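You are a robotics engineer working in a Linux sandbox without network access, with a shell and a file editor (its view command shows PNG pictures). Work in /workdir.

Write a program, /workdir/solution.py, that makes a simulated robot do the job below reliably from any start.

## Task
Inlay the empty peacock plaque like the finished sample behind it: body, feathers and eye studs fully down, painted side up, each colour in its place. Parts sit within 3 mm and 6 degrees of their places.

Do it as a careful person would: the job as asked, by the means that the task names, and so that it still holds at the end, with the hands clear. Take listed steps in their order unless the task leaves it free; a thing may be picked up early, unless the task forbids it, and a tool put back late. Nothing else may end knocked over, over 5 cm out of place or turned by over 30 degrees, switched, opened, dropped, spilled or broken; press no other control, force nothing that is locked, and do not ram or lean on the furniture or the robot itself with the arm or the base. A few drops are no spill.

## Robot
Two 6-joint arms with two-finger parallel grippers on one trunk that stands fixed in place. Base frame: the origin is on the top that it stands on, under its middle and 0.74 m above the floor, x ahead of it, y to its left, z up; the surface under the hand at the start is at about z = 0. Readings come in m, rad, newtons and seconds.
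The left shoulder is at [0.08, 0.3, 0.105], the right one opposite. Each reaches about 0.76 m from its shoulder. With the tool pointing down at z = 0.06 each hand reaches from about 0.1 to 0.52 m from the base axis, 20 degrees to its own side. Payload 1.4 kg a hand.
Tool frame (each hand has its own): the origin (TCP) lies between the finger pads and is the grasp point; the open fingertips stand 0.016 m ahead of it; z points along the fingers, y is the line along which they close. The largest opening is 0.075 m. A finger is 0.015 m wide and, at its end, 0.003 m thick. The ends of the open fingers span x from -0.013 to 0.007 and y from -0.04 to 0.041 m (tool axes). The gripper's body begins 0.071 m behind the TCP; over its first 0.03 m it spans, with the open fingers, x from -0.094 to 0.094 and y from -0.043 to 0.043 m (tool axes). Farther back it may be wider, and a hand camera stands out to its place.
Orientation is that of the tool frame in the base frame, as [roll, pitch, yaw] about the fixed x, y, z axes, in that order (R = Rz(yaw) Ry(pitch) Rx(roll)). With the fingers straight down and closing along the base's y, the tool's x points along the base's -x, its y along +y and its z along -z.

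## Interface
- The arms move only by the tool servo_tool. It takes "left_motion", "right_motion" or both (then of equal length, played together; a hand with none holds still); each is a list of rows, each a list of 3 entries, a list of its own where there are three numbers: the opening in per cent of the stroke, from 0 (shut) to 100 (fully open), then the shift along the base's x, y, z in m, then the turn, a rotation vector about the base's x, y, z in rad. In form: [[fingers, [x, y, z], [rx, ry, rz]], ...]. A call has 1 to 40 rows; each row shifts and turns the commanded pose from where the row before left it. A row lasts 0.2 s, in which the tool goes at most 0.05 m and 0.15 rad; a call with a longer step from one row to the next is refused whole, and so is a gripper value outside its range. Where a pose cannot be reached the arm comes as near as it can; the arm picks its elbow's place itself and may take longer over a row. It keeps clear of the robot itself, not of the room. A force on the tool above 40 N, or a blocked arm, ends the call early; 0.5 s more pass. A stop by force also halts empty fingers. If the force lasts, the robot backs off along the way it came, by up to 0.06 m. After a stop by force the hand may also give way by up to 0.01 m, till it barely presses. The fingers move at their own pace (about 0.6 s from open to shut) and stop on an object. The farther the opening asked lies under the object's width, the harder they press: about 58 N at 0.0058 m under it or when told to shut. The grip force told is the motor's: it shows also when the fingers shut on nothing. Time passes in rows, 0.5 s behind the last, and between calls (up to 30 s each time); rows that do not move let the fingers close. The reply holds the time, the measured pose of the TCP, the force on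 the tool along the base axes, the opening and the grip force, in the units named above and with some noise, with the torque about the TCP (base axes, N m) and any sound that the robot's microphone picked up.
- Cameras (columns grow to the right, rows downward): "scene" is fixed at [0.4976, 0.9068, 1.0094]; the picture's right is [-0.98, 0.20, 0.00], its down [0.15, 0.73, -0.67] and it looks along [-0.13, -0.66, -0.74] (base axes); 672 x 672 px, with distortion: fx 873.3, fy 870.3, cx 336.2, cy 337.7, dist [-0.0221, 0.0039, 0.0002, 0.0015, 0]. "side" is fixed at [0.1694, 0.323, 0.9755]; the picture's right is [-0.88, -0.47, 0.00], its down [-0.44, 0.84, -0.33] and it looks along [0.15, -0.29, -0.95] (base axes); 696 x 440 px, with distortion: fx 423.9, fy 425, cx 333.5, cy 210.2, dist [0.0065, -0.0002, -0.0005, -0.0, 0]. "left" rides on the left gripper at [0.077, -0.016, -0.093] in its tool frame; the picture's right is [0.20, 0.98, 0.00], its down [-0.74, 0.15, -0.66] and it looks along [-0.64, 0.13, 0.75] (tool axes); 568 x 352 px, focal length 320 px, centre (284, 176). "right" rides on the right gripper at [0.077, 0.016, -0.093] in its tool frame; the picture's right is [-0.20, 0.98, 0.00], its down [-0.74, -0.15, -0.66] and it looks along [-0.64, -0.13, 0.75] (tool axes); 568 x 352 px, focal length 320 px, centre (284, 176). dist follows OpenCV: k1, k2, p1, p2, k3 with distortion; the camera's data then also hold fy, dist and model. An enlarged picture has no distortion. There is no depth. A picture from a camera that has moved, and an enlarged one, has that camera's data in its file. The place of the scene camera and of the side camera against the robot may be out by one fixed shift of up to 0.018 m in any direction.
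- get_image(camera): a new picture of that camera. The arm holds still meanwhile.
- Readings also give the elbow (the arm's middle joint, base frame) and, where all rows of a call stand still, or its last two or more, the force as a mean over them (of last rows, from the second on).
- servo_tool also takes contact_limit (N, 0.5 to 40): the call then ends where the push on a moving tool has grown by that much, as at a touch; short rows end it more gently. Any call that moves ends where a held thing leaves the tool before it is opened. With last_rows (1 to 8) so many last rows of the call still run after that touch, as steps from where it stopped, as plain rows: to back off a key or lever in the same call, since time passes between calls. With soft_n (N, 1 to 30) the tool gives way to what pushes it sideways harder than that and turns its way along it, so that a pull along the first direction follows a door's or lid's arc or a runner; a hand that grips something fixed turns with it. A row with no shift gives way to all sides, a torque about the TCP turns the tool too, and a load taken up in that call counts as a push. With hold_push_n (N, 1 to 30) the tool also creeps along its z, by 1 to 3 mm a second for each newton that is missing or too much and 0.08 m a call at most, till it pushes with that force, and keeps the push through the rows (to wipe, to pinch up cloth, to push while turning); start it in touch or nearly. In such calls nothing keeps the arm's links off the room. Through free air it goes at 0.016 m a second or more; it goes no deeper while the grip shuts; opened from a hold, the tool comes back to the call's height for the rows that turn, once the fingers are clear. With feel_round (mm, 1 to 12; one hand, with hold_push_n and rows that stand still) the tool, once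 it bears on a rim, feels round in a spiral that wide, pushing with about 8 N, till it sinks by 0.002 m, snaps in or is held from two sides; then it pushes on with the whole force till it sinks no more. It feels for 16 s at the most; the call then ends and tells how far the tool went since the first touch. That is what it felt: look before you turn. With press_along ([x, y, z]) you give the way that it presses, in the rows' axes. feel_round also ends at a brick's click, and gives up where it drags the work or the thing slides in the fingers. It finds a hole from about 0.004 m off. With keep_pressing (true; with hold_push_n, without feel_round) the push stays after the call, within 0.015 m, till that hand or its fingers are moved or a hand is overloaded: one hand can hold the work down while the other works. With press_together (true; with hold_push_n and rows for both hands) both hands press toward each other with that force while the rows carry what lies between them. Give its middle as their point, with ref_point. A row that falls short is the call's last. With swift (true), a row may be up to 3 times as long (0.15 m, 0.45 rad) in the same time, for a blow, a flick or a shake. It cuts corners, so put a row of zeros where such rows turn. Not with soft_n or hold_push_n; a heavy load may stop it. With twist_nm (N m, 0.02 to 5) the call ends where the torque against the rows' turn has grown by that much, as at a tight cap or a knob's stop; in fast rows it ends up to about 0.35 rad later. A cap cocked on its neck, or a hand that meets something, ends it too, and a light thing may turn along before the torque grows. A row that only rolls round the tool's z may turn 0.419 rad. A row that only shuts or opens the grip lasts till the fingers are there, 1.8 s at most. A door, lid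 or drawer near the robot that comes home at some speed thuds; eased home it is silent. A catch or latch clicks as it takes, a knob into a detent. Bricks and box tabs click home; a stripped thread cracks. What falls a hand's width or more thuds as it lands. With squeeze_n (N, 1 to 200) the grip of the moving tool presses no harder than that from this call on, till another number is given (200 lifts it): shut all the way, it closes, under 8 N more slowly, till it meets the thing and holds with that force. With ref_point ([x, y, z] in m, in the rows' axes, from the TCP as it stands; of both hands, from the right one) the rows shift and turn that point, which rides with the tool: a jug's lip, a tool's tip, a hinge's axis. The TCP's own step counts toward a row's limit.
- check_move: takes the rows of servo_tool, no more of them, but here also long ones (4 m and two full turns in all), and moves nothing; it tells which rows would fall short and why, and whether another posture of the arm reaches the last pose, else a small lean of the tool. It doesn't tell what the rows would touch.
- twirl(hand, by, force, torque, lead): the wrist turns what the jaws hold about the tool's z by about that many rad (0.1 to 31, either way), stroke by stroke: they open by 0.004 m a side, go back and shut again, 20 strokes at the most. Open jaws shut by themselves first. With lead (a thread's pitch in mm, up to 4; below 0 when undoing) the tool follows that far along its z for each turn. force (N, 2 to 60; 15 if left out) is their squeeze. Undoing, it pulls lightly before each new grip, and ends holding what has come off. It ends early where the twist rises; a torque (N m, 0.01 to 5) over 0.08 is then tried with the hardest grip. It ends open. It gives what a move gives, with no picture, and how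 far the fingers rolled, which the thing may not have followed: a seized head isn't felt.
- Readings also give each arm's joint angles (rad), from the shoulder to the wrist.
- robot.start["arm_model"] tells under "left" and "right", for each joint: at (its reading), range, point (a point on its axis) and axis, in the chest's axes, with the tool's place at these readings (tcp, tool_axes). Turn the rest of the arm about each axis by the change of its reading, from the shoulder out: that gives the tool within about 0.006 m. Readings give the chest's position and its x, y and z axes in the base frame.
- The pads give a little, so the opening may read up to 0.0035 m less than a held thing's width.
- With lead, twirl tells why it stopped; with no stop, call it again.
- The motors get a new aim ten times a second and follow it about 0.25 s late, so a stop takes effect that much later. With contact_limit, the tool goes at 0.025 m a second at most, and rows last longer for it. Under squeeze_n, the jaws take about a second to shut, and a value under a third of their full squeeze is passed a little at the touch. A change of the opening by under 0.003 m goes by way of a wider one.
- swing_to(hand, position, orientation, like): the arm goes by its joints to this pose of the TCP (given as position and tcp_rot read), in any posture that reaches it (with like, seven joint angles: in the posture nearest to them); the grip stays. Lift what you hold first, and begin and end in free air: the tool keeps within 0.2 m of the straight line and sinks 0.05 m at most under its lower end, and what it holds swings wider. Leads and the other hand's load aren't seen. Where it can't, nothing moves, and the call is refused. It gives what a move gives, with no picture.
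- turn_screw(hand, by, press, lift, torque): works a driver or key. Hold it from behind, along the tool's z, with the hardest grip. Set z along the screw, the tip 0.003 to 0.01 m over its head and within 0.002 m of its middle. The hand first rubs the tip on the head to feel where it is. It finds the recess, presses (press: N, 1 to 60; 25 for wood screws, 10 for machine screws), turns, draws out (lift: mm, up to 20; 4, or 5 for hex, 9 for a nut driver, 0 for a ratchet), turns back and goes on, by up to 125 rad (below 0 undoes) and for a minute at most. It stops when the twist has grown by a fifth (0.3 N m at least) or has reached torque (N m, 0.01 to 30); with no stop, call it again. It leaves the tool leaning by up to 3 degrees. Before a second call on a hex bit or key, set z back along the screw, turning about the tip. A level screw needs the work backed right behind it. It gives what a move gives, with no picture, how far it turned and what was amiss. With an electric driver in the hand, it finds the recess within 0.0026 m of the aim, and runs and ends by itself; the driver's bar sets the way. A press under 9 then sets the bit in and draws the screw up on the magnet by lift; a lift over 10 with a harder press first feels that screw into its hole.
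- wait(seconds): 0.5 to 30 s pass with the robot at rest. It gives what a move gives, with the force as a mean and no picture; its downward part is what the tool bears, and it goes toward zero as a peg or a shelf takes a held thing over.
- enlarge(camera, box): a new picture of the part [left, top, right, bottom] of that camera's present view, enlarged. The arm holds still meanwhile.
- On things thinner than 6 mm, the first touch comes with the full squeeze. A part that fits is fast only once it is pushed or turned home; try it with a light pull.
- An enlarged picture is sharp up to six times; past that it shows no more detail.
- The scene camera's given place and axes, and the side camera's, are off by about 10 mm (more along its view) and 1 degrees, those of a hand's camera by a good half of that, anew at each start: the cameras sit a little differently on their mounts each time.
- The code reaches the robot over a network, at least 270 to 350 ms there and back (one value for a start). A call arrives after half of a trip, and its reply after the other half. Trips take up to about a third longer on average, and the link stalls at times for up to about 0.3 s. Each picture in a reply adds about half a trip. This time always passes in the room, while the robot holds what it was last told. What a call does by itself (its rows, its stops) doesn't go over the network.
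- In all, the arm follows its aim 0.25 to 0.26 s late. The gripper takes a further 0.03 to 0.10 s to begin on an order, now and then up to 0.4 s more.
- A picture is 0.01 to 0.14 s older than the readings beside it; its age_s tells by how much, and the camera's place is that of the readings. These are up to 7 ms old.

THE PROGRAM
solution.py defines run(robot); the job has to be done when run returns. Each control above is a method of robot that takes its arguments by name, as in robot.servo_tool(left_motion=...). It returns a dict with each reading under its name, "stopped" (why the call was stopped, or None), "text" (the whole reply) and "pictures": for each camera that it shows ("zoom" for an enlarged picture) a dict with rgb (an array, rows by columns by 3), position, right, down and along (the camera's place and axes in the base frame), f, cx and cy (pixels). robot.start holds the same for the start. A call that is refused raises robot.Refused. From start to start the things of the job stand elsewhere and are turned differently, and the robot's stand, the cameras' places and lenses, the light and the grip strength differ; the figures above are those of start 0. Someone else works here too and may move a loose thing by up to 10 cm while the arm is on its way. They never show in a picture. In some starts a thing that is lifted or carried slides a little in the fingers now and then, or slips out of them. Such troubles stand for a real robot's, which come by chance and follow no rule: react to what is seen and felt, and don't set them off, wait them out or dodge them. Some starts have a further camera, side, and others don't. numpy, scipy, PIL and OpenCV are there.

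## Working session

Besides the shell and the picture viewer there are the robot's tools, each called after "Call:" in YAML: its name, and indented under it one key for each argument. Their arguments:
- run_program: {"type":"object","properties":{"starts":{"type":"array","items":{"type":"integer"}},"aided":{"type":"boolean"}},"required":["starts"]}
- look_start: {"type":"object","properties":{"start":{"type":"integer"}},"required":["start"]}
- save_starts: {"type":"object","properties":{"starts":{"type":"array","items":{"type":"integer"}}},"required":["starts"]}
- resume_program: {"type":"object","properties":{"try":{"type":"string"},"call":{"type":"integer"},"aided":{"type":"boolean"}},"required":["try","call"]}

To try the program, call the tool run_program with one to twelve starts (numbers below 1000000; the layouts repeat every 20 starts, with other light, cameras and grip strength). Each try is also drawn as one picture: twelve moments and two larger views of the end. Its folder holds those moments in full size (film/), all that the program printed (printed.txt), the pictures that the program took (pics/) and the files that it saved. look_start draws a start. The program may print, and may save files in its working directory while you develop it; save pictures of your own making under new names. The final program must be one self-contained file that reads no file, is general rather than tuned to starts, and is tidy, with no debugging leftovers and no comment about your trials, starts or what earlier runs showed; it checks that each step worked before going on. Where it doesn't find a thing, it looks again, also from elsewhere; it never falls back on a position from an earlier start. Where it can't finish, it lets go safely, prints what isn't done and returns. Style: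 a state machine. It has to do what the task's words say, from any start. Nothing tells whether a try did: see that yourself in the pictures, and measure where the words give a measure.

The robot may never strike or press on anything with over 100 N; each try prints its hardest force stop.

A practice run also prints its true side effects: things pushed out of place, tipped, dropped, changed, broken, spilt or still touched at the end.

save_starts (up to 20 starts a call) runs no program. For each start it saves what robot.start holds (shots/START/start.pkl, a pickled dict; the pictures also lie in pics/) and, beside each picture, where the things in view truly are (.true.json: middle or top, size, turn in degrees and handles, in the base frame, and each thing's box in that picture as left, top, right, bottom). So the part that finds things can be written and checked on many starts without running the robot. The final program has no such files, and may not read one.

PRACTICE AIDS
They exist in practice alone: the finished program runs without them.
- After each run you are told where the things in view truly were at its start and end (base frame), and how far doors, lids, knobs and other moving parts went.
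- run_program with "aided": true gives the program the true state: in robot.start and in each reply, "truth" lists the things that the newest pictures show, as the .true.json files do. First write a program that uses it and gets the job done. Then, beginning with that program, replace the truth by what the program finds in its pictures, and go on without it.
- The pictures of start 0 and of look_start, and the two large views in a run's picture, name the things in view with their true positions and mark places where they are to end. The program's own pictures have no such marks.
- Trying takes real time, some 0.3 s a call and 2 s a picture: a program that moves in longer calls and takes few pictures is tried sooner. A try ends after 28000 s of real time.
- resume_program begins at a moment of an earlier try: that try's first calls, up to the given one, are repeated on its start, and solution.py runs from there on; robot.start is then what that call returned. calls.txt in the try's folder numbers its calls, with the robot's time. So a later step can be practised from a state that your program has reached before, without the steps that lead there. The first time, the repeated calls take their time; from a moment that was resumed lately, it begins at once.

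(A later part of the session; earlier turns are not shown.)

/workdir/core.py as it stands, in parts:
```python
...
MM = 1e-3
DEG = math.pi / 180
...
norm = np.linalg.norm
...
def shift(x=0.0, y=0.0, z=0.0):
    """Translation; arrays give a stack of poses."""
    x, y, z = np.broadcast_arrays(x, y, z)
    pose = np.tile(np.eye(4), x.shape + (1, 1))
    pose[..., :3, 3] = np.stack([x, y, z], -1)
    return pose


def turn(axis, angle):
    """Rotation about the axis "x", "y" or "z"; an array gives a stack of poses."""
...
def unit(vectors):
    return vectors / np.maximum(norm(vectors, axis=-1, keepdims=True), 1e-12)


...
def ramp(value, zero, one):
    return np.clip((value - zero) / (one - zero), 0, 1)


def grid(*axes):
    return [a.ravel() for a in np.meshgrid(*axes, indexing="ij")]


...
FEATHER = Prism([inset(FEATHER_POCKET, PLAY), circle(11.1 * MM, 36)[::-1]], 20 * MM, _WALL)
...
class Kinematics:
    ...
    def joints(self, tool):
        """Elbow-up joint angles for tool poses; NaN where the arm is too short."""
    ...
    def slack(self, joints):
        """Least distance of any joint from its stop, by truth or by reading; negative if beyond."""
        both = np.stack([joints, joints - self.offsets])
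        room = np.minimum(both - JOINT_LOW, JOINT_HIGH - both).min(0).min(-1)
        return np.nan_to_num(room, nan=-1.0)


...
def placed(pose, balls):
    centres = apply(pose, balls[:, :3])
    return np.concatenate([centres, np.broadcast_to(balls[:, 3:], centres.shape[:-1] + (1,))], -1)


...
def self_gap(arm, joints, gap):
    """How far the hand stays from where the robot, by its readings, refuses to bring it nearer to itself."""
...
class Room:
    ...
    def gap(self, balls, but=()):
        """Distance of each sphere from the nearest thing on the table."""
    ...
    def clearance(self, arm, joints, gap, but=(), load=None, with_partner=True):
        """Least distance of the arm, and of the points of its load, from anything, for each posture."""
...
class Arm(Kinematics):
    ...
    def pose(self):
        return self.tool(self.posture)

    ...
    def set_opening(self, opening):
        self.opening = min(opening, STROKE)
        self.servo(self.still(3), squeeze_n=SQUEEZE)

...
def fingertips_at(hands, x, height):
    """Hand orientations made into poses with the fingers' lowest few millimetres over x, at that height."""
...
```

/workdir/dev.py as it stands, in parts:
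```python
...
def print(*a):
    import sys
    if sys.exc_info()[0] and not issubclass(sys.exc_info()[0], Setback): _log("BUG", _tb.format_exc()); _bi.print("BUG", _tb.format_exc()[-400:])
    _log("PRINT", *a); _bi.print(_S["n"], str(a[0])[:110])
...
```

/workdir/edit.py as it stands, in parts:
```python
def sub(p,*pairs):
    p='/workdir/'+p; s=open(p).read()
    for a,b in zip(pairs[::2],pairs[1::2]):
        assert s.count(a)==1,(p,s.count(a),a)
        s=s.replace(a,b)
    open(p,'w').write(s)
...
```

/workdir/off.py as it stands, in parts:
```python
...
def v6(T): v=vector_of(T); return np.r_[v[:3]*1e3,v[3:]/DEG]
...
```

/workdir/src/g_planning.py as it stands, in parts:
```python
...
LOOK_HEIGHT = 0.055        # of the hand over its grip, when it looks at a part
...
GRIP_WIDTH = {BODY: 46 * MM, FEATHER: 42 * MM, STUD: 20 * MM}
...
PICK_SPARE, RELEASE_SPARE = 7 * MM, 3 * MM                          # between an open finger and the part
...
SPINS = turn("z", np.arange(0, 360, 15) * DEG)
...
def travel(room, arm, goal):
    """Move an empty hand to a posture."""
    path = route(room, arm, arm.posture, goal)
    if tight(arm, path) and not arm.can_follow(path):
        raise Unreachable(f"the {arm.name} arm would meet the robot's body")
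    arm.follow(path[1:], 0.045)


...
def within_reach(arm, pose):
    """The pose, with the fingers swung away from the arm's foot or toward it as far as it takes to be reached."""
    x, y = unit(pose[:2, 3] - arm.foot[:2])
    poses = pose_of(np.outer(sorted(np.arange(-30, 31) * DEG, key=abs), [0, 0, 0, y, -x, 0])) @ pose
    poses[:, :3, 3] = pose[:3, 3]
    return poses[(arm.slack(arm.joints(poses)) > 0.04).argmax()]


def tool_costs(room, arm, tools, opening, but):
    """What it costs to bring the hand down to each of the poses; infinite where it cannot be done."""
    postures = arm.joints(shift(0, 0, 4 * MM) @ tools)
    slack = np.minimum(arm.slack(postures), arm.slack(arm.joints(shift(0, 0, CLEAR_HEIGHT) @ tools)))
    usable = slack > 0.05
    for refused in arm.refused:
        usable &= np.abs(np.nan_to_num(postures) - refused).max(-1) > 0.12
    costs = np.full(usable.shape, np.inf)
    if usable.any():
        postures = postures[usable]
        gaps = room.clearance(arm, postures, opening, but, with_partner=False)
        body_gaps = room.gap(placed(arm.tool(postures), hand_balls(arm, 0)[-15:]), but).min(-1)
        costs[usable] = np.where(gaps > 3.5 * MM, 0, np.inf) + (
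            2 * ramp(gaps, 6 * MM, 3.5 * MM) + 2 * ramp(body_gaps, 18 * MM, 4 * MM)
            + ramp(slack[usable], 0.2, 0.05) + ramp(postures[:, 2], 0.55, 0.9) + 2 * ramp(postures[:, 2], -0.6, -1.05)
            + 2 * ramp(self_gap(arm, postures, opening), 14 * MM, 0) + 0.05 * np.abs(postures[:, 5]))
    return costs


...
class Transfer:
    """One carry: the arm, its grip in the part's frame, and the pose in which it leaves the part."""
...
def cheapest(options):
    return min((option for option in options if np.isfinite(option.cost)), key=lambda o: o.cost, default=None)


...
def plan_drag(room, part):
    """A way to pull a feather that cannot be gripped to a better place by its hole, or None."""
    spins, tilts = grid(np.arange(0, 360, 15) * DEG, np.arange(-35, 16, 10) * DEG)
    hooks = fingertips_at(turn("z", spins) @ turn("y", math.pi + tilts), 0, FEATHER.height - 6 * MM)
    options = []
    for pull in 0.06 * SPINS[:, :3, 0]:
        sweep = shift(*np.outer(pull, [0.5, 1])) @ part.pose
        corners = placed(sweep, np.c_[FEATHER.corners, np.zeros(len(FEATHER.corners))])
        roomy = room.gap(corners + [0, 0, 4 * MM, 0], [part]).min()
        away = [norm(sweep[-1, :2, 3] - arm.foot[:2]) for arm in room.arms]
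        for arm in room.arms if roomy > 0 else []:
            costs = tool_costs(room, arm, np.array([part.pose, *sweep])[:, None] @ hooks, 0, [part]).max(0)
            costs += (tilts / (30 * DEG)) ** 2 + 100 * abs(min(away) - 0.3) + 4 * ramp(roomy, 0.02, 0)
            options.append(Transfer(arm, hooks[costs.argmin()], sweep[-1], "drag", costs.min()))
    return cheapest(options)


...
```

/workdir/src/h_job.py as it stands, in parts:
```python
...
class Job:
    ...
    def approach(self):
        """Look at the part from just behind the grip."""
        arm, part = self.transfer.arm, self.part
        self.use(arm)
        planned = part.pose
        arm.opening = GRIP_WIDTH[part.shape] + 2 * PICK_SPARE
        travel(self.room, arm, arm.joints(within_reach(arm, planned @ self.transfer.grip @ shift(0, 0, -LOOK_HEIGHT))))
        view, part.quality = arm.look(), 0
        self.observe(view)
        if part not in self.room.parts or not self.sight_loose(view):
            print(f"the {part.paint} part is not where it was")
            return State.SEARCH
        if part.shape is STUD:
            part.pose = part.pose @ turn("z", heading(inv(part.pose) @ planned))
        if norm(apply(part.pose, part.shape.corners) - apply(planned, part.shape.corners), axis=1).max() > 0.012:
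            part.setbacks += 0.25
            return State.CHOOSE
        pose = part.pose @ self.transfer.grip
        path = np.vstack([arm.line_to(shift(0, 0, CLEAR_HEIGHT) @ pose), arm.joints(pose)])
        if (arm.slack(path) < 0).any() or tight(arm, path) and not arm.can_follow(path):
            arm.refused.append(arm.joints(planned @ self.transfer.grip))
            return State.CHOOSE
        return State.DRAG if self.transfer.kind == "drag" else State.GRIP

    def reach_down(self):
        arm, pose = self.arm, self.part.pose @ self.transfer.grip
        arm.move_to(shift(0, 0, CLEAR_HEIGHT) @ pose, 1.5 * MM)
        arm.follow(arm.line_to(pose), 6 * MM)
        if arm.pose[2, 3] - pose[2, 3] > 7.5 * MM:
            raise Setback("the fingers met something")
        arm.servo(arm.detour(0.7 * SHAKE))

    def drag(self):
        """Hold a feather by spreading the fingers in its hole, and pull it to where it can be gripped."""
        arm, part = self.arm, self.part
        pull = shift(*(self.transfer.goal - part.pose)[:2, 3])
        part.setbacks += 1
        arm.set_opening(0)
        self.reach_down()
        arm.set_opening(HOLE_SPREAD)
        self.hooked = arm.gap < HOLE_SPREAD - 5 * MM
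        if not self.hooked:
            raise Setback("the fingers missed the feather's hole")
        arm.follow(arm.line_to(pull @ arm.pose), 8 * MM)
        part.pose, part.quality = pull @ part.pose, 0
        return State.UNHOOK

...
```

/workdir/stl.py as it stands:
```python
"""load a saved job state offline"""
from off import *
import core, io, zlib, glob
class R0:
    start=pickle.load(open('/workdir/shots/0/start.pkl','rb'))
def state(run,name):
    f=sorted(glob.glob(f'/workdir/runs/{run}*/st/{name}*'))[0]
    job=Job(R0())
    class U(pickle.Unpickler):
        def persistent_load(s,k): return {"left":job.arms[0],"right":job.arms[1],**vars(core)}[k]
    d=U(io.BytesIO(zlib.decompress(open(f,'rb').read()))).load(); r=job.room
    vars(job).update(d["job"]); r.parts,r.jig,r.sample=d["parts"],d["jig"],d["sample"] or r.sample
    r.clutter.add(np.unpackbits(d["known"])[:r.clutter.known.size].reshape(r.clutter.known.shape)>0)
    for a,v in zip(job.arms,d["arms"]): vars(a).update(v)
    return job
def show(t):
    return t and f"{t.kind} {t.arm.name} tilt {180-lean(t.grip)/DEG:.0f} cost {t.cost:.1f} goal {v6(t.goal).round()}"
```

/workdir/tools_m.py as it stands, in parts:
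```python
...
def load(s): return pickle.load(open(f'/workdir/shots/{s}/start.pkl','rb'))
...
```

```bash
cd /workdir && ls shots/2 shots/2/pics && cat t34.py && cat mv.py | head -30 && python3 - <<'E'
import json,glob
for f in sorted(glob.glob('/workdir/shots/2/pics/*scene*.true.json')):
    d=json.load(open(f))
    for t in (d if isinstance(d,list) else d.get('things',d)):
        print(t if not isinstance(t,dict) else {k:t[k] for k in t if k not in('box',)})
E
```

```text
shots/2:
pics
start.pkl

shots/2/pics:
000_left.json
000_left.png
000_left.true.json
000_right.json
000_right.png
000_right.true.json
000_scene.json
000_scene.png
000_scene.true.json
000_side.json
000_side.png
000_side.true.json
from stl import *
job=state('018_start142','0658_CHOOSE'); room=job.room
p=[p for p in room.parts if p.seat is None and p.paint=='teal'][0]
spins, tilts = grid(np.arange(0, 360, 15) * DEG, np.arange(-55,36,10) * DEG)
hooks = fingertips_at(turn("z", spins) @ turn("y", math.pi + tilts), 0, FEATHER.height - 6 * MM)
for dx in (0,0.006,0.012):
  for arm in job.arms:
    T=shift(dx)@p.pose@hooks; q=arm.joints(T); sl=arm.slack(q); ok=sl>0.05
    if not ok.any(): print(arm.name,'none'); continue
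    sg=self_gap(arm,q[ok],0); cl=room.clearance(arm,q[ok],0,[p],with_partner=False)
    print(dx,arm.name,ok.sum())
    for i in np.argsort(-sg)[:4]: print('    spin',round(spins[ok][i]/DEG),'tilt',round(tilts[ok][i]/DEG),'self',round(sg[i]*1e3),'clear',round(cl[i]*1e3),'slack',sl[ok][i].round(2),q[ok][i])
"""mv.py RUN name cols n1 n2 ... : montage of overlays"""
import sys,glob,cv2,numpy as np
d=glob.glob(f'/workdir/runs/{sys.argv[1]}*')[0]; c=int(sys.argv[3])
ims=[cv2.imread(f'{d}/ov/{int(n):04d}.jpg') for n in sys.argv[4:]]
ims=[cv2.resize(i,(852,528)) for i in ims]
while len(ims)%c: ims.append(0*ims[0])
m=np.vstack([np.hstack(ims[i:i+c]) for i in range(0,len(ims),c)])
if c>2: m=cv2.resize(m,None,fx=2/c,fy=2/c,interpolation=cv2.INTER_AREA)
cv2.imwrite(f'/workdir/viz/{sys.argv[2]}.png',m)
{'name': 'peacock body', 'centre': [0.549, -0.223, 0.01], 'size': [0.044, 0.089, 0.02], 'yaw': -89.0, 'tilt': 0, 'foot_top_z': [0.0, 0.02]}
{'name': 'tail feather', 'centre': [0.542, 0.315, 0.01], 'size': [0.041, 0.087, 0.02], 'yaw': 24.0, 'tilt': 0, 'foot_top_z': [0.0, 0.02]}
{'name': 'eye stud', 'centre': [0.464, -0.253, 0.016], 'size': [0.02, 0.02, 0.032], 'yaw': -72.0, 'tilt': 0, 'foot_top_z': [0.0, 0.032]}
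{'name': 'tail feather', 'centre': [0.378, -0.227, 0.01], 'size': [0.041, 0.087, 0.02], 'yaw': 82.0, 'tilt': 0, 'foot_top_z': [0.0, 0.02]}
{'name': 'eye stud', 'centre': [0.265, -0.311, 0.016], 'size': [0.02, 0.02, 0.032], 'yaw': -62.0, 'tilt': 0, 'foot_top_z': [0.0, 0.032]}
{'name': 'tail feather', 'centre': [0.145, 0.284, 0.01], 'size': [0.041, 0.087, 0.02], 'yaw': 1.0, 'tilt': 0, 'foot_top_z': [0.0, 0.02]}
{'name': 'eye stud', 'centre': [0.361, -0.286, 0.016], 'size': [0.02, 0.02, 0.032], 'yaw': -107.0, 'tilt': 0, 'foot_top_z': [0.0, 0.032]}
{'name': 'tail feather', 'centre': [0.137, -0.139, 0.01], 'size': [0.041, 0.087, 0.02], 'yaw': -31.0, 'tilt': 0, 'foot_top_z': [0.0, 0.02]}
{'name': 'eye stud', 'centre': [0.471, -0.373, 0.016], 'size': [0.02, 0.02, 0.032], 'yaw': -91.0, 'tilt': 0, 'foot_top_z': [0.0, 0.032]}
{'name': 'tail feather', 'centre': [0.441, 0.301, 0.01], 'size': [0.041, 0.087, 0.02], 'yaw': -174.0, 'tilt': 0, 'foot_top_z': [0.0, 0.02]}
{'name': 'eye stud', 'centre': [0.208, -0.335, 0.016], 'size': [0.02, 0.02, 0.032], 'yaw': -59.0, 'tilt': 0, 'foot_top_z': [0.0, 0.032]}
{'name': 'tail feather', 'centre': [0.284, 0.274, 0.01], 'size': [0.041, 0.087, 0.02], 'yaw': -9.0, 'tilt': 0, 'foot_top_z': [0.0, 0.02]}
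{'name': 'eye stud', 'centre': [0.429, -0.303, 0.016], 'size': [0.02, 0.02, 0.032], 'yaw': 132.0, 'tilt': 0, 'foot_top_z': [0.0, 0.032]}
{'name': 'lotus petal', 'centre': [0.293, 0.449, 0.053], 'size': [0.046, 0.029, 0.091], 'yaw': -90.0, 'tilt': 3, 'foot_top_z': [0.007, 0.1]}
{'name': 'lotus petal', 'centre': [0.413, 0.483, 0.053], 'size': [0.046, 0.029, 0.091], 'yaw': -90.0, 'tilt': 3, 'foot_top_z': [0.007, 0.1]}
{'name': 'petal rack', 'centre': [0.347, 0.525, 0.014], 'size': [0.2, 0.18, 0.027], 'yaw': -90.0, 'tilt': 0, 'foot_top_z': [0.0, 0.027]}
```

```bash
cd /workdir && python3 mv.py 020_start162 e1_a 2 233 386 391 394 && ls runs/020_start162/film | head -20
```

```text
00_0s.png
01_39s.png
02_75s.png
03_117s.png
04_176s.png
05_223s.png
06_315s.png
07_393s.png
08_546s.png
09_754s.png
10_838s.png
11_941s.png
```

View /workdir/viz/e1_a.png

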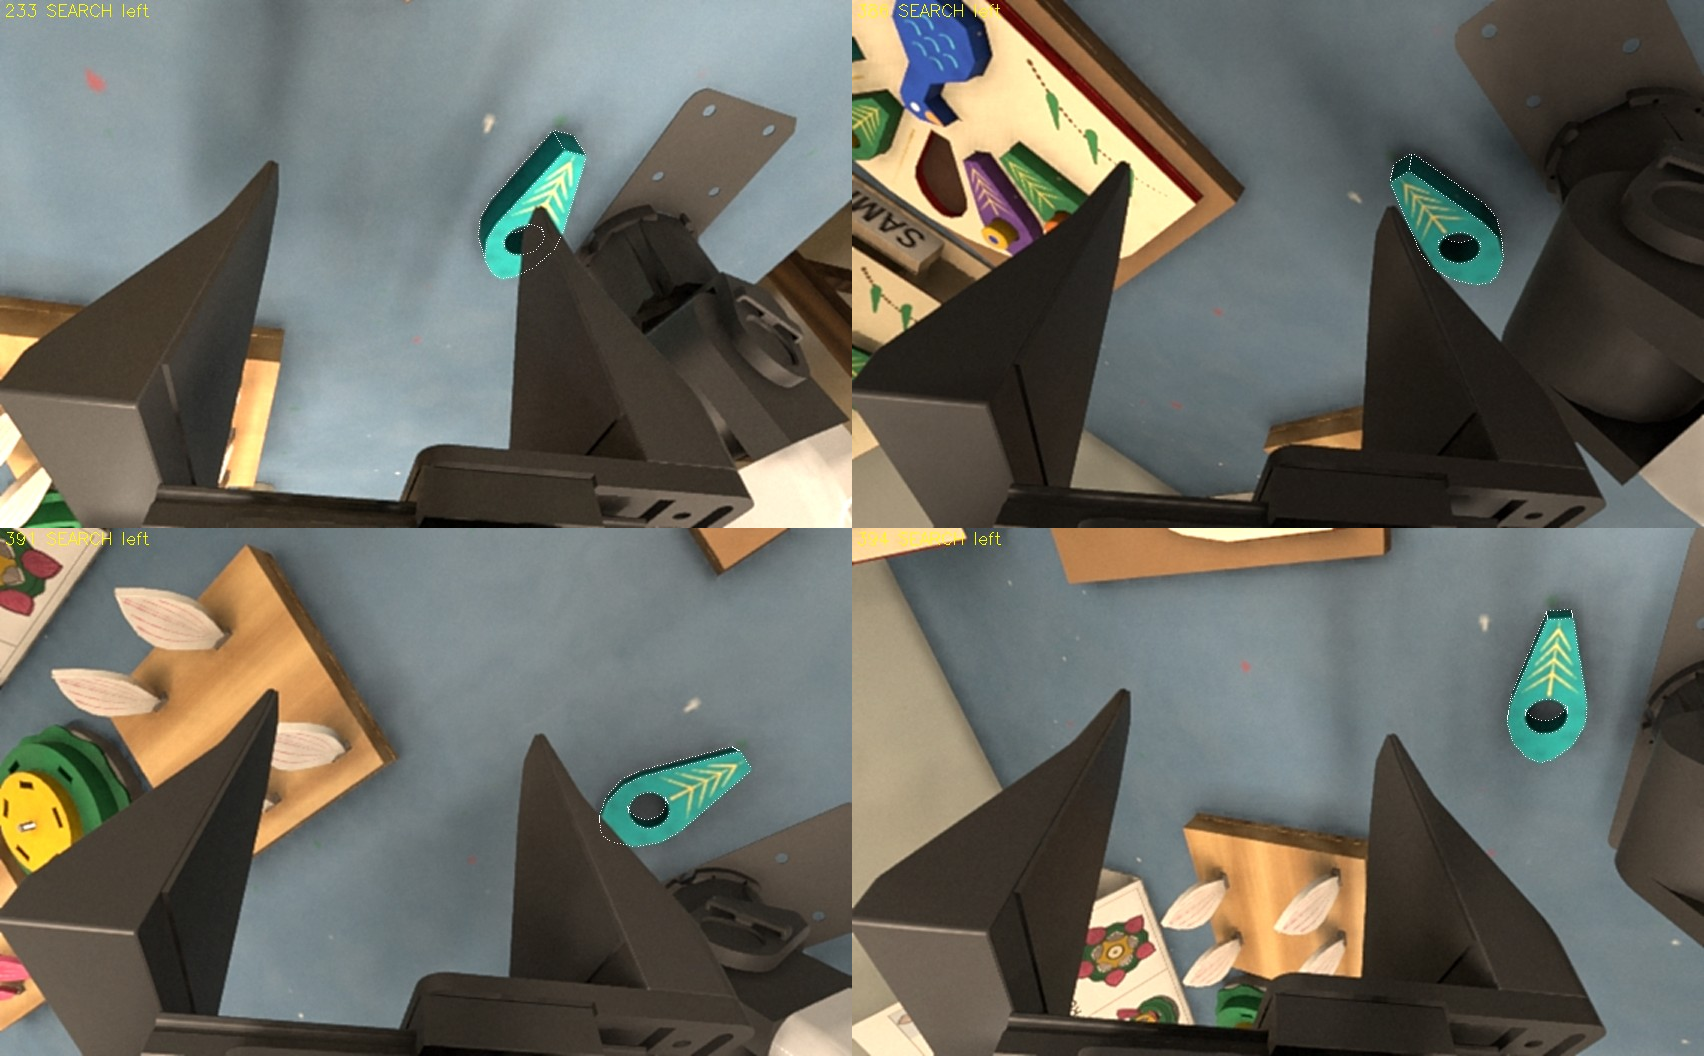

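View /workdir/shots/2/pics/000_scene.png

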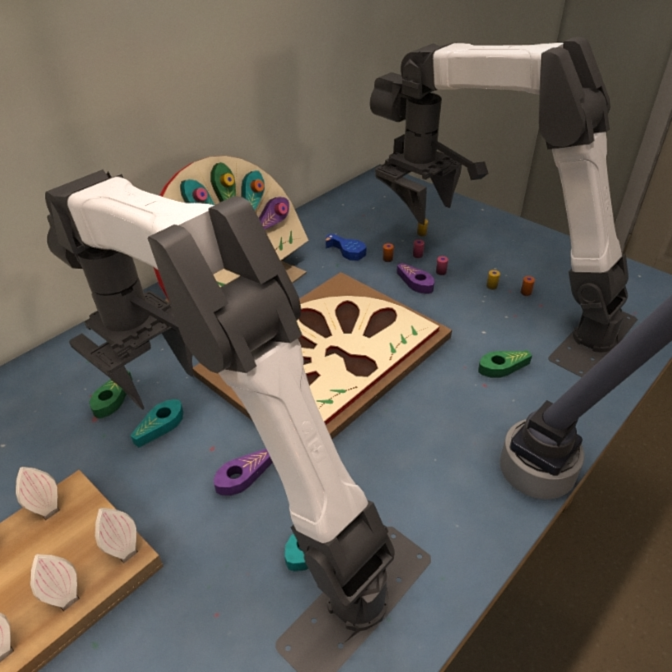

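```bash
cd /workdir && cat > t40.py <<'E'
from stl import *
job=state('020_start162','0228_CHOOSE'); room=job.room
p=[p for p in room.parts if p.seat is None and p.paint=='teal'][0]
print(v6(p.pose).round(1),[a.offsets.round(3) for a in job.arms])
spins, tilts, rolls = grid(np.arange(0, 360, 10) * DEG, np.arange(-55,26,10) * DEG, np.arange(-20,21,10)*DEG)
hooks = fingertips_at(turn("z", spins) @ turn("x",rolls)@ turn("y", math.pi + tilts), 0, FEATHER.height - 6 * MM)
for arm in job.arms:
    T=p.pose@hooks; q=arm.joints(T); sl=np.minimum(arm.slack(q),arm.slack(arm.joints(shift(0,0,.02)@T))); ok=sl>0.05
    if not ok.any(): print(arm.name,'none'); continue
    sg=self_gap(arm,q[ok],0); sg2=self_gap(arm,arm.joints(shift(0,0,.02)@T[ok]),0); cl=room.clearance(arm,q[ok],0,[p],with_partner=False)
    print(arm.name,ok.sum())
    for r in (0,10,20):
      m=np.flatnonzero(np.abs(rolls[ok]/DEG).round()==r)
      for i in m[np.argsort(-np.minimum(sg,sg2)[m])[:6]]: print('    spin',round(spins[ok][i]/DEG),'tilt',round(tilts[ok][i]/DEG),'roll',round(rolls[ok][i]/DEG),'self',round(sg[i]*1e3),round(sg2[i]*1e3),'clear',round(cl[i]*1e3),'slack',sl[ok][i].round(2),q[ok][i].round(2))
# outer grips with more tilt
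slants, flips, tilts = grid(np.array([0,17,-17,30,-30])*DEG,[0,math.pi],np.arange(-75,30,5)*DEG)
hands = fingertips_at(turn("z", slants + flips) @ turn("y", math.pi + tilts), -2*MM, 11*MM)
for arm in job.arms:
    T=p.pose@hands; q=arm.joints(T); sl=np.minimum(arm.slack(q),arm.slack(arm.joints(shift(0,0,.02)@T))); ok=sl>0.03
    if not ok.any(): print(arm.name,'none'); continue
    sg=self_gap(arm,q[ok],0.056); cl=room.clearance(arm,q[ok],0.056,[p],with_partner=False)
    print(arm.name,ok.sum())
    for i in np.argsort(-cl)[:8]: print('    slant',round(slants[ok][i]/DEG),'flip',round(flips[ok][i]/DEG),'tilt',round(tilts[ok][i]/DEG),'self',round(sg[i]*1e3),'clear',round(cl[i]*1e3),'slack',sl[ok][i].round(2),q[ok][i].round(2))
E
python3 t40.py; grep -n "FINGER = " -A8 src/*.py
```

```text
[135.6 304.4   0.    0.3  -0.1  92.9] [array([ 0.03,  0.01,  0.  ,  0.03,  0.  , -0.  ]), array([ 0.03,  0.01, -0.01, -0.04, -0.03, -0.02])]
left 801
    spin 320 tilt 25 roll 0 self 11 11 clear 14 slack 0.27 [ 0.57 -0.13  0.94 -0.4  -0.14  0.33]
    spin 330 tilt 25 roll 0 self 10 10 clear 14 slack 0.27 [ 0.68 -0.17  0.97 -0.4  -0.17  0.39]
    spin 310 tilt 25 roll 0 self 8 10 clear 14 slack 0.26 [ 0.46 -0.1   0.92 -0.4  -0.12  0.26]
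    spin 320 tilt 15 roll 0 self 7 8 clear 14 slack 0.29 [ 0.51 -0.33  0.99 -0.42 -0.1   0.4 ]
    spin 310 tilt 15 roll 0 self 6 11 clear 6 slack 0.29 [ 0.42 -0.3   0.98 -0.42 -0.08  0.32]
    spin 340 tilt 25 roll 0 self 2 2 clear 9 slack 0.26 [ 0.78 -0.21  1.   -0.4  -0.2   0.45]
    spin 310 tilt 15 roll 10 self 14 13 clear 14 slack 0.27 [ 0.26 -0.22  0.94 -0.4   0.03  0.52]
    spin 320 tilt 15 roll 10 self 13 14 clear 14 slack 0.26 [ 0.35 -0.24  0.95 -0.4   0.    0.6 ]
    spin 330 tilt 25 roll 10 self 13 13 clear 14 slack 0.24 [ 0.54 -0.09  0.92 -0.38 -0.09  0.57]
    spin 300 tilt 15 roll 10 self 13 13 clear 14 slack 0.27 [ 0.16 -0.22  0.93 -0.4   0.05  0.44]
    spin 320 tilt 25 roll 10 self 12 11 clear 14 slack 0.24 [ 0.44 -0.06  0.9  -0.37 -0.05  0.51]
    spin 340 tilt 25 roll 10 self 10 11 clear 14 slack 0.24 [ 0.65 -0.12  0.95 -0.38 -0.11  0.64]
    spin 330 tilt 15 roll 20 self 15 15 clear 13 slack 0.22 [ 0.32 -0.12  0.91 -0.35  0.06  0.84]
    spin 340 tilt 25 roll 20 self 15 15 clear 13 slack 0.21 [ 0.54 -0.01  0.89 -0.34 -0.05  0.8 ]
    spin 350 tilt 25 roll 20 self 15 15 clear 13 slack 0.21 [ 0.65 -0.03  0.92 -0.34 -0.08  0.85]
    spin 340 tilt 15 roll 20 self 15 16 clear 13 slack 0.21 [ 0.42 -0.14  0.92 -0.35  0.03  0.9 ]
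    spin 200 tilt 15 roll -20 self 14 15 clear 13 slack 0.21 [-0.32 -0.14  0.92 -0.35 -0.02 -0.9 ]
    spin 300 tilt 5 roll 20 self 15 14 clear 13 slack 0.26 [-0.09 -0.26  0.95 -0.39  0.22  0.72]
right 136
    spin 40 tilt -55 roll 0 self 17 17 clear -6 slack 0.31 [ 1.28  1.03 -0.71 -0.96  0.79  0.77]
    spin 30 tilt -55 roll 0 self 14 18 clear -6 slack 0.59 [ 1.3   0.91 -0.45 -1.23  0.66  0.57]
    spin 20 tilt -55 roll 0 self 9 15 clear -6 slack 0.75 [ 1.33  0.83 -0.29 -1.4   0.51  0.4 ]
    spin 30 tilt -45 roll 0 self 2 10 clear -3 slack 0.18 [ 1.34  1.04 -0.81 -0.85  0.54  0.63]
    spin 10 tilt -55 roll 0 self 2 11 clear -6 slack 0.86 [ 1.37  0.78 -0.19 -1.51  0.35  0.25]
    spin 20 tilt -45 roll 0 self -2 7 clear -7 slack 0.4 [ 1.36  0.95 -0.61 -1.03  0.42  0.46]
    spin 20 tilt -55 roll 10 self 20 20 clear -3 slack 0.6 [ 1.29  0.91 -0.44 -1.28  0.63  0.31]
    spin 10 tilt -55 roll 10 self 20 22 clear -3 slack 0.76 [ 1.32  0.83 -0.28 -1.44  0.48  0.15]
    spin 30 tilt -55 roll 10 self 19 19 clear -3 slack 0.33 [ 1.27  1.03 -0.69 -1.02  0.77  0.5 ]
    spin 20 tilt -45 roll 10 self 17 20 clear 12 slack 0.07 [ 1.32  1.09 -0.89 -0.82  0.56  0.4 ]
    spin 10 tilt -45 roll 10 self 13 19 clear 12 slack 0.37 [ 1.34  0.97 -0.65 -1.03  0.44  0.22]
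    spin 0 tilt -55 roll 10 self 13 17 clear -2 slack 0.87 [ 1.36  0.78 -0.17 -1.55  0.32  0.01]
    spin 0 tilt -45 roll 20 self 22 22 clear 13 slack 0.45 [ 1.31  0.95 -0.57 -1.12  0.46 -0.02]
    spin 0 tilt -55 roll 20 self 22 22 clear 0 slack 0.83 [ 1.31  0.82 -0.22 -1.54  0.45 -0.11]
    spin 10 tilt -45 roll 20 self 21 21 clear 13 slack 0.17 [ 1.3   1.08 -0.82 -0.91  0.59  0.15]
    spin 10 tilt -55 roll 20 self 21 21 clear 0 slack 0.67 [ 1.28  0.9  -0.37 -1.38  0.61  0.04]
    spin 20 tilt -55 roll 20 self 20 21 clear 0 slack 0.42 [ 1.26  1.01 -0.61 -1.15  0.75  0.22]
    spin 350 tilt -55 roll 20 self 20 21 clear 0 slack 0.94 [ 1.35  0.77 -0.11 -1.64  0.28 -0.24]
left 103
    slant -30 flip 0 tilt 20 self -10 clear -3 slack 0.29 [ 0.63 -0.27  1.   -0.43 -0.15  0.44]
    slant -30 flip 0 tilt 15 self -10 clear -3 slack 0.29 [ 0.59 -0.37  1.03 -0.43 -0.12  0.49]
    slant -30 flip 0 tilt 25 self -12 clear -5 slack 0.28 [ 0.67 -0.16  0.98 -0.42 -0.17  0.4 ]
    slant -30 flip 0 tilt 10 self -13 clear -6 slack 0.3 [ 0.55 -0.47  1.05 -0.43 -0.09  0.55]
    slant 30 flip 180 tilt 25 self -14 clear -7 slack 0.28 [-0.58 -0.15  0.97 -0.42  0.17 -0.38]
    slant 17 flip 180 tilt 25 self -15 clear -8 slack 0.28 [-0.73 -0.2   1.01 -0.42  0.2  -0.46]
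    slant 30 flip 180 tilt 10 self -11 clear -8 slack 0.3 [-0.47 -0.45  1.04 -0.43  0.09 -0.52]
    slant 30 flip 180 tilt 20 self -11 clear -8 slack 0.29 [-0.56 -0.25  1.   -0.43  0.15 -0.42]
right 41
    slant 30 flip 0 tilt -55 self -4 clear -9 slack 0.61 [ 1.3   0.9  -0.43 -1.24  0.66  0.57]
    slant 30 flip 0 tilt -50 self -9 clear -9 slack 0.45 [ 1.32  0.95 -0.58 -1.06  0.6   0.61]
    slant 17 flip 0 tilt -55 self -11 clear -10 slack 0.81 [ 1.34  0.81 -0.23 -1.46  0.47  0.35]
    slant 17 flip 0 tilt -50 self -17 clear -17 slack 0.66 [ 1.35  0.86 -0.37 -1.27  0.42  0.38]
    slant 30 flip 0 tilt -45 self -16 clear -17 slack 0.23 [ 1.34  1.03 -0.77 -0.87  0.54  0.63]
    slant 0 flip 0 tilt -55 self -21 clear -19 slack 0.93 [ 1.4   0.75 -0.11 -1.59  0.18  0.12]
    slant 0 flip 0 tilt -45 self -25 clear -20 slack 0.62 [ 1.41  0.86 -0.41 -1.22  0.15  0.15]
    slant 0 flip 0 tilt -60 self -19 clear -21 slack 1.05 [ 1.4   0.73 -0.   -1.77  0.19  0.11]
src/a_geometry.py:254:FINGER = np.array([[-64.4, -94, 7, 4, 27], [-53.3, -65.3, 6.9, 3.1, 24.2], [-12.4, -28.2, 6.8, 0.5, 7.1],
src/a_geometry.py-255-                   [1.5, -16.6, 6.5, 0, 4.9], [15.6, -4.4, 6.2, 0, 2.6]]) * MM
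src/a_geometry.py-256-
src/a_geometry.py-257-
src/a_geometry.py-258-def finger_rings(gap):
src/a_geometry.py-259-    """Ring stacks of both fingers at the given opening."""
src/a_geometry.py-260-    rings = np.array([[[x0, y0, z], [x1, y0, z], [x1, y1, z], [x0, y1, z]] for z, x0, x1, y0, y1 in FINGER])
src/a_geometry.py-261-    rings[..., 1] += gap / 2
src/a_geometry.py-262-    return [rings, rings[:, ::-1] * [1, -1, 1]]
```

```bash
cd /workdir && cat edit.py && python3 - <<'E'
from edit import *
sub('src/g_planning.py',
'''    spins, tilts = grid(np.arange(0, 360, 15) * DEG, np.arange(-35, 16, 10) * DEG)
    hooks = fingertips_at(turn("z", spins) @ turn("y", math.pi + tilts), 0, FEATHER.height - 6 * MM)
    options = []
    for pull in 0.06 * SPINS[:, :3, 0]:
        sweep = shift(*np.outer(pull, [0.5, 1])) @ part.pose
        corners = placed(sweep, np.c_[FEATHER.corners, np.zeros(len(FEATHER.corners))])
        roomy = room.gap(corners + [0, 0, 4 * MM, 0], [part]).min()
        away = [norm(sweep[-1, :2, 3] - arm.foot[:2]) for arm in room.arms]
        for arm in room.arms if roomy > 0 else []:
            costs = tool_costs(room, arm, np.array([part.pose, *sweep])[:, None] @ hooks, 0, [part]).max(0)
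            costs += (tilts / (30 * DEG)) ** 2 + 100 * abs(min(away) - 0.3) + 4 * ramp(roomy, 0.02, 0)
            options.append(Transfer(arm, hooks[costs.argmin()], sweep[-1], "drag", costs.min()))
    return cheapest(options)
''',
'''    spins, rolls, tilts = grid(np.arange(0, 360, 15) * DEG, np.arange(-20, 21, 10) * DEG, np.arange(-45, 16, 10) * DEG)
    hooks = fingertips_at(turn("z", spins) @ turn("x", rolls) @ turn("y", math.pi + tilts), 0, FEATHER.height - 6 * MM)
    awkward = (tilts / (30 * DEG)) ** 2 + (rolls / (20 * DEG)) ** 2
    options = []
    for arm in room.arms:
        hooking = tool_costs(room, arm, part.pose @ hooks, 0, [part]) + awkward
        hooking += 4 * ramp(self_gap(arm, np.nan_to_num(arm.joints(part.pose @ hooks)), 0), 18 * MM, 6 * MM)
        best = np.argsort(hooking)[:30]
        for pull in 0.06 * SPINS[:, :3, 0] if np.isfinite(hooking.min()) else []:
            sweep = shift(*np.outer(pull, [0.5, 1])) @ part.pose
            corners = placed(sweep, np.c_[FEATHER.corners, np.zeros(len(FEATHER.corners))])
            roomy = room.gap(corners + [0, 0, 4 * MM, 0], [part]).min()
            costs = hooking[best] + tool_costs(room, arm, sweep[:, None] @ hooks[best], 0, [part]).max(0)
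            costs += 100 * abs(norm(off_foot(room, sweep[-1])) - 0.3) + 4 * ramp(roomy, 0.02, 0)
            options += [Transfer(arm, hooks[best[costs.argmin()]], sweep[-1], "drag", costs.min())] * bool(roomy > 0)
    return cheapest(options)
''',
'''def tool_costs(room,''',
'''def off_foot(room, pose):
    """The level way from the nearer of the arms' feet to the pose."""
    return min((pose[:2, 3] - arm.foot[:2] for arm in room.arms), key=norm)


def looking_posture(room, arm, tool):
    """A posture just behind the tool pose, and as much farther from a foot as the robot's body asks."""
    aside = np.outer(np.arange(6) * 0.01, unit(off_foot(room, tool)))
    postures = np.array([arm.joints(within_reach(arm, shift(*xy) @ tool @ shift(0, 0, -LOOK_HEIGHT))) for xy in aside])
    return postures[np.nan_to_num(np.minimum(self_gap(arm, postures, arm.opening), 0.022), nan=-1).argmax()]


def tool_costs(room,''')
sub('src/h_job.py',
'''        arm.opening = GRIP_WIDTH[part.shape] + 2 * PICK_SPARE
        travel(self.room, arm, arm.joints(within_reach(arm, planned @ self.transfer.grip @ shift(0, 0, -LOOK_HEIGHT))))
''','''        arm.opening = 0 if self.transfer.kind == "drag" else GRIP_WIDTH[part.shape] + 2 * PICK_SPARE
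        travel(self.room, arm, looking_posture(self.room, arm, planned @ self.transfer.grip))
''',
'''        part.setbacks += 1
        arm.set_opening(0)
        self.reach_down()
''','''        part.setbacks += 1
        self.reach_down()
''')
E
python3 build.py dev.py runs/020_start162/st/0228_CHOOSE.bin
cat > t41.py <<'E'
from stl import *
import time
for run,st,paint in [('020_start162','0228_CHOOSE','teal'),('020_start162','0182_CHOOSE','green'),('018_start154','0227_CHOOSE',None)]:
  try: job=state(run,st)
  except Exception as e: print(run,e); continue
  room=job.room
  for p in [p for p in room.parts if p.seat is None and p.shape is FEATHER]:
    t0=time.time(); t=plan_drag(room,p); a=t.arm; a.opening=0
    q=a.joints(p.pose@t.grip)
    print(p.paint,v6(p.pose).round(),show(t),v6(t.grip).round(),q.round(2),'self',self_gap(a,q,0).round(3),'look',self_gap(a,looking_posture(room,a,p.pose@t.grip),0).round(3),round(time.time()-t0,1))
E
python3 t41.py
```

```text
def sub(p,*pairs):
    p='/workdir/'+p; s=open(p).read()
    for a,b in zip(pairs[::2],pairs[1::2]):
        assert s.count(a)==1,(p,s.count(a),a)
        s=s.replace(a,b)
    open(p,'w').write(s)
def cut(p,first,last,new):
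    """replace from the text first up to (not including) the text last"""
    p='/workdir/'+p; s=open(p).read(); assert s.count(first)==1,(s.count(first),first)
    i=s.index(first); j=s.index(last,i+1) if last else len(s); open(p,'w').write(s[:i]+new+s[j:])
teal [136. 304.   0.   0.  -0.  93.] drag right tilt 48 cost 20.1 goal [194. 289.   0.   0.  -0.  93.] [ -3.  -4.  28.  10. 133.  24.] [ 1.31  0.95 -0.57 -1.12  0.46 -0.02] self 0.022 look 0.044 1.2
teal [133. 302.   0.   1.   1.  93.] drag right tilt 48 cost 20.2 goal [191. 287.   0.   1.   1.  93.] [ -3.  -4.  28.  10. 133.  24.] [ 1.32  0.94 -0.54 -1.14  0.47 -0.04] self 0.019 look 0.042 1.2
green [ 148. -129.   -1.    0.    0.   61.] drag left tilt 5 cost 4.8 goal [178. -77.  -1.   0.   0.  61.] [  0.   0.  30. 164.  68.  -7.] [-1.36  0.79 -0.48 -0.4   0.    0.07] self 0.031 look 0.052 1.9
green [ 134. -197.   -0.   -0.    0.  -76.] drag left tilt 18 cost 12.1 goal [ 164. -145.   -0.   -0.    0.  -76.] [ -2.   2.  30. -23. 162. -11.] [-1.36  0.85 -0.57 -0.58 -0.09  0.33] self 0.017 look 0.037 2.0
```

Call:
resume_program:
  try: "020_start162"
  call: 228

```text
start 162: the program ran to its end; ended at 1118 s after 269 calls; force stops 0; side effects: none; picture: runs/021_start162/film.png
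truly, at the start (base frame, m): peacock body middle [0.549, -0.223, 0.01], turned -89.0 degrees; tail feather middle [0.542, 0.315, 0.01], turned 24.0 degrees; eye stud middle [0.464, -0.253, 0.016], turned -72.0 degrees; tail feather middle [0.378, -0.227, 0.01], turned 82.0 degrees; eye stud middle [0.265, -0.311, 0.016], turned -62.0 degrees; tail feather middle [0.145, 0.284, 0.01], turned 1.0 degrees; eye stud middle [0.361, -0.286, 0.016], turned -107.0 degrees; tail feather middle [0.137, -0.139, 0.01], turned -31.0 degrees; eye stud middle [0.471, -0.373, 0.016], turned -91.0 degrees; tail feather middle [0.441, 0.301, 0.01], turned -174.0 degrees; eye stud middle [0.208, -0.335, 0.016], turned -59.0 degrees; tail feather middle [0.284, 0.274, 0.01], turned -9.0 degrees; eye stud middle [0.429, -0.303, 0.016], turned 132.0 degrees; lotus petal middle [0.293, 0.449, 0.053], turned -90.0 degrees; lotus petal middle [0.413, 0.483, 0.053], turned -90.0 degrees; petal rack middle [0.347, 0.525, 0.014], turned -90.0 degrees
truly, at the end (base frame, m): peacock body middle [0.311, 0.03, 0.03], turned -90.0 degrees; tail feather middle [0.334, 0.129, 0.03], turned -9.0 degrees; eye stud middle [0.335, 0.142, 0.036], turned -22.0 degrees; tail feather middle [0.336, -0.068, 0.03], turned -170.0 degrees; eye stud middle [0.427, 0.001, 0.036], turned -134.0 degrees; tail feather middle [0.413, 0.059, 0.03], turned -73.0 degrees; eye stud middle [0.425, 0.063, 0.036], turned -119.0 degrees; tail feather middle [0.415, 0.004, 0.03], turned -106.0 degrees; eye stud middle [0.392, 0.115, 0.036], turned 112.0 degrees; tail feather middle [0.386, -0.043, 0.03], turned -138.0 degrees; eye stud middle [0.394, -0.052, 0.036], turned -88.0 degrees; tail feather middle [0.384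, 0.105, 0.03], turned -42.0 degrees; eye stud middle [0.339, -0.081, 0.036], turned 174.0 degrees; lotus petal middle [0.293, 0.449, 0.053], turned -90.0 degrees; lotus petal middle [0.293, 0.525, 0.053], turned -90.0 degrees; lotus petal middle [0.413, 0.483, 0.053], turned -90.0 degrees
237 drag: the fingers missed the feather's hole
250 drag: the fingers met something
calls 497 sim 1118.0 real 1048
```

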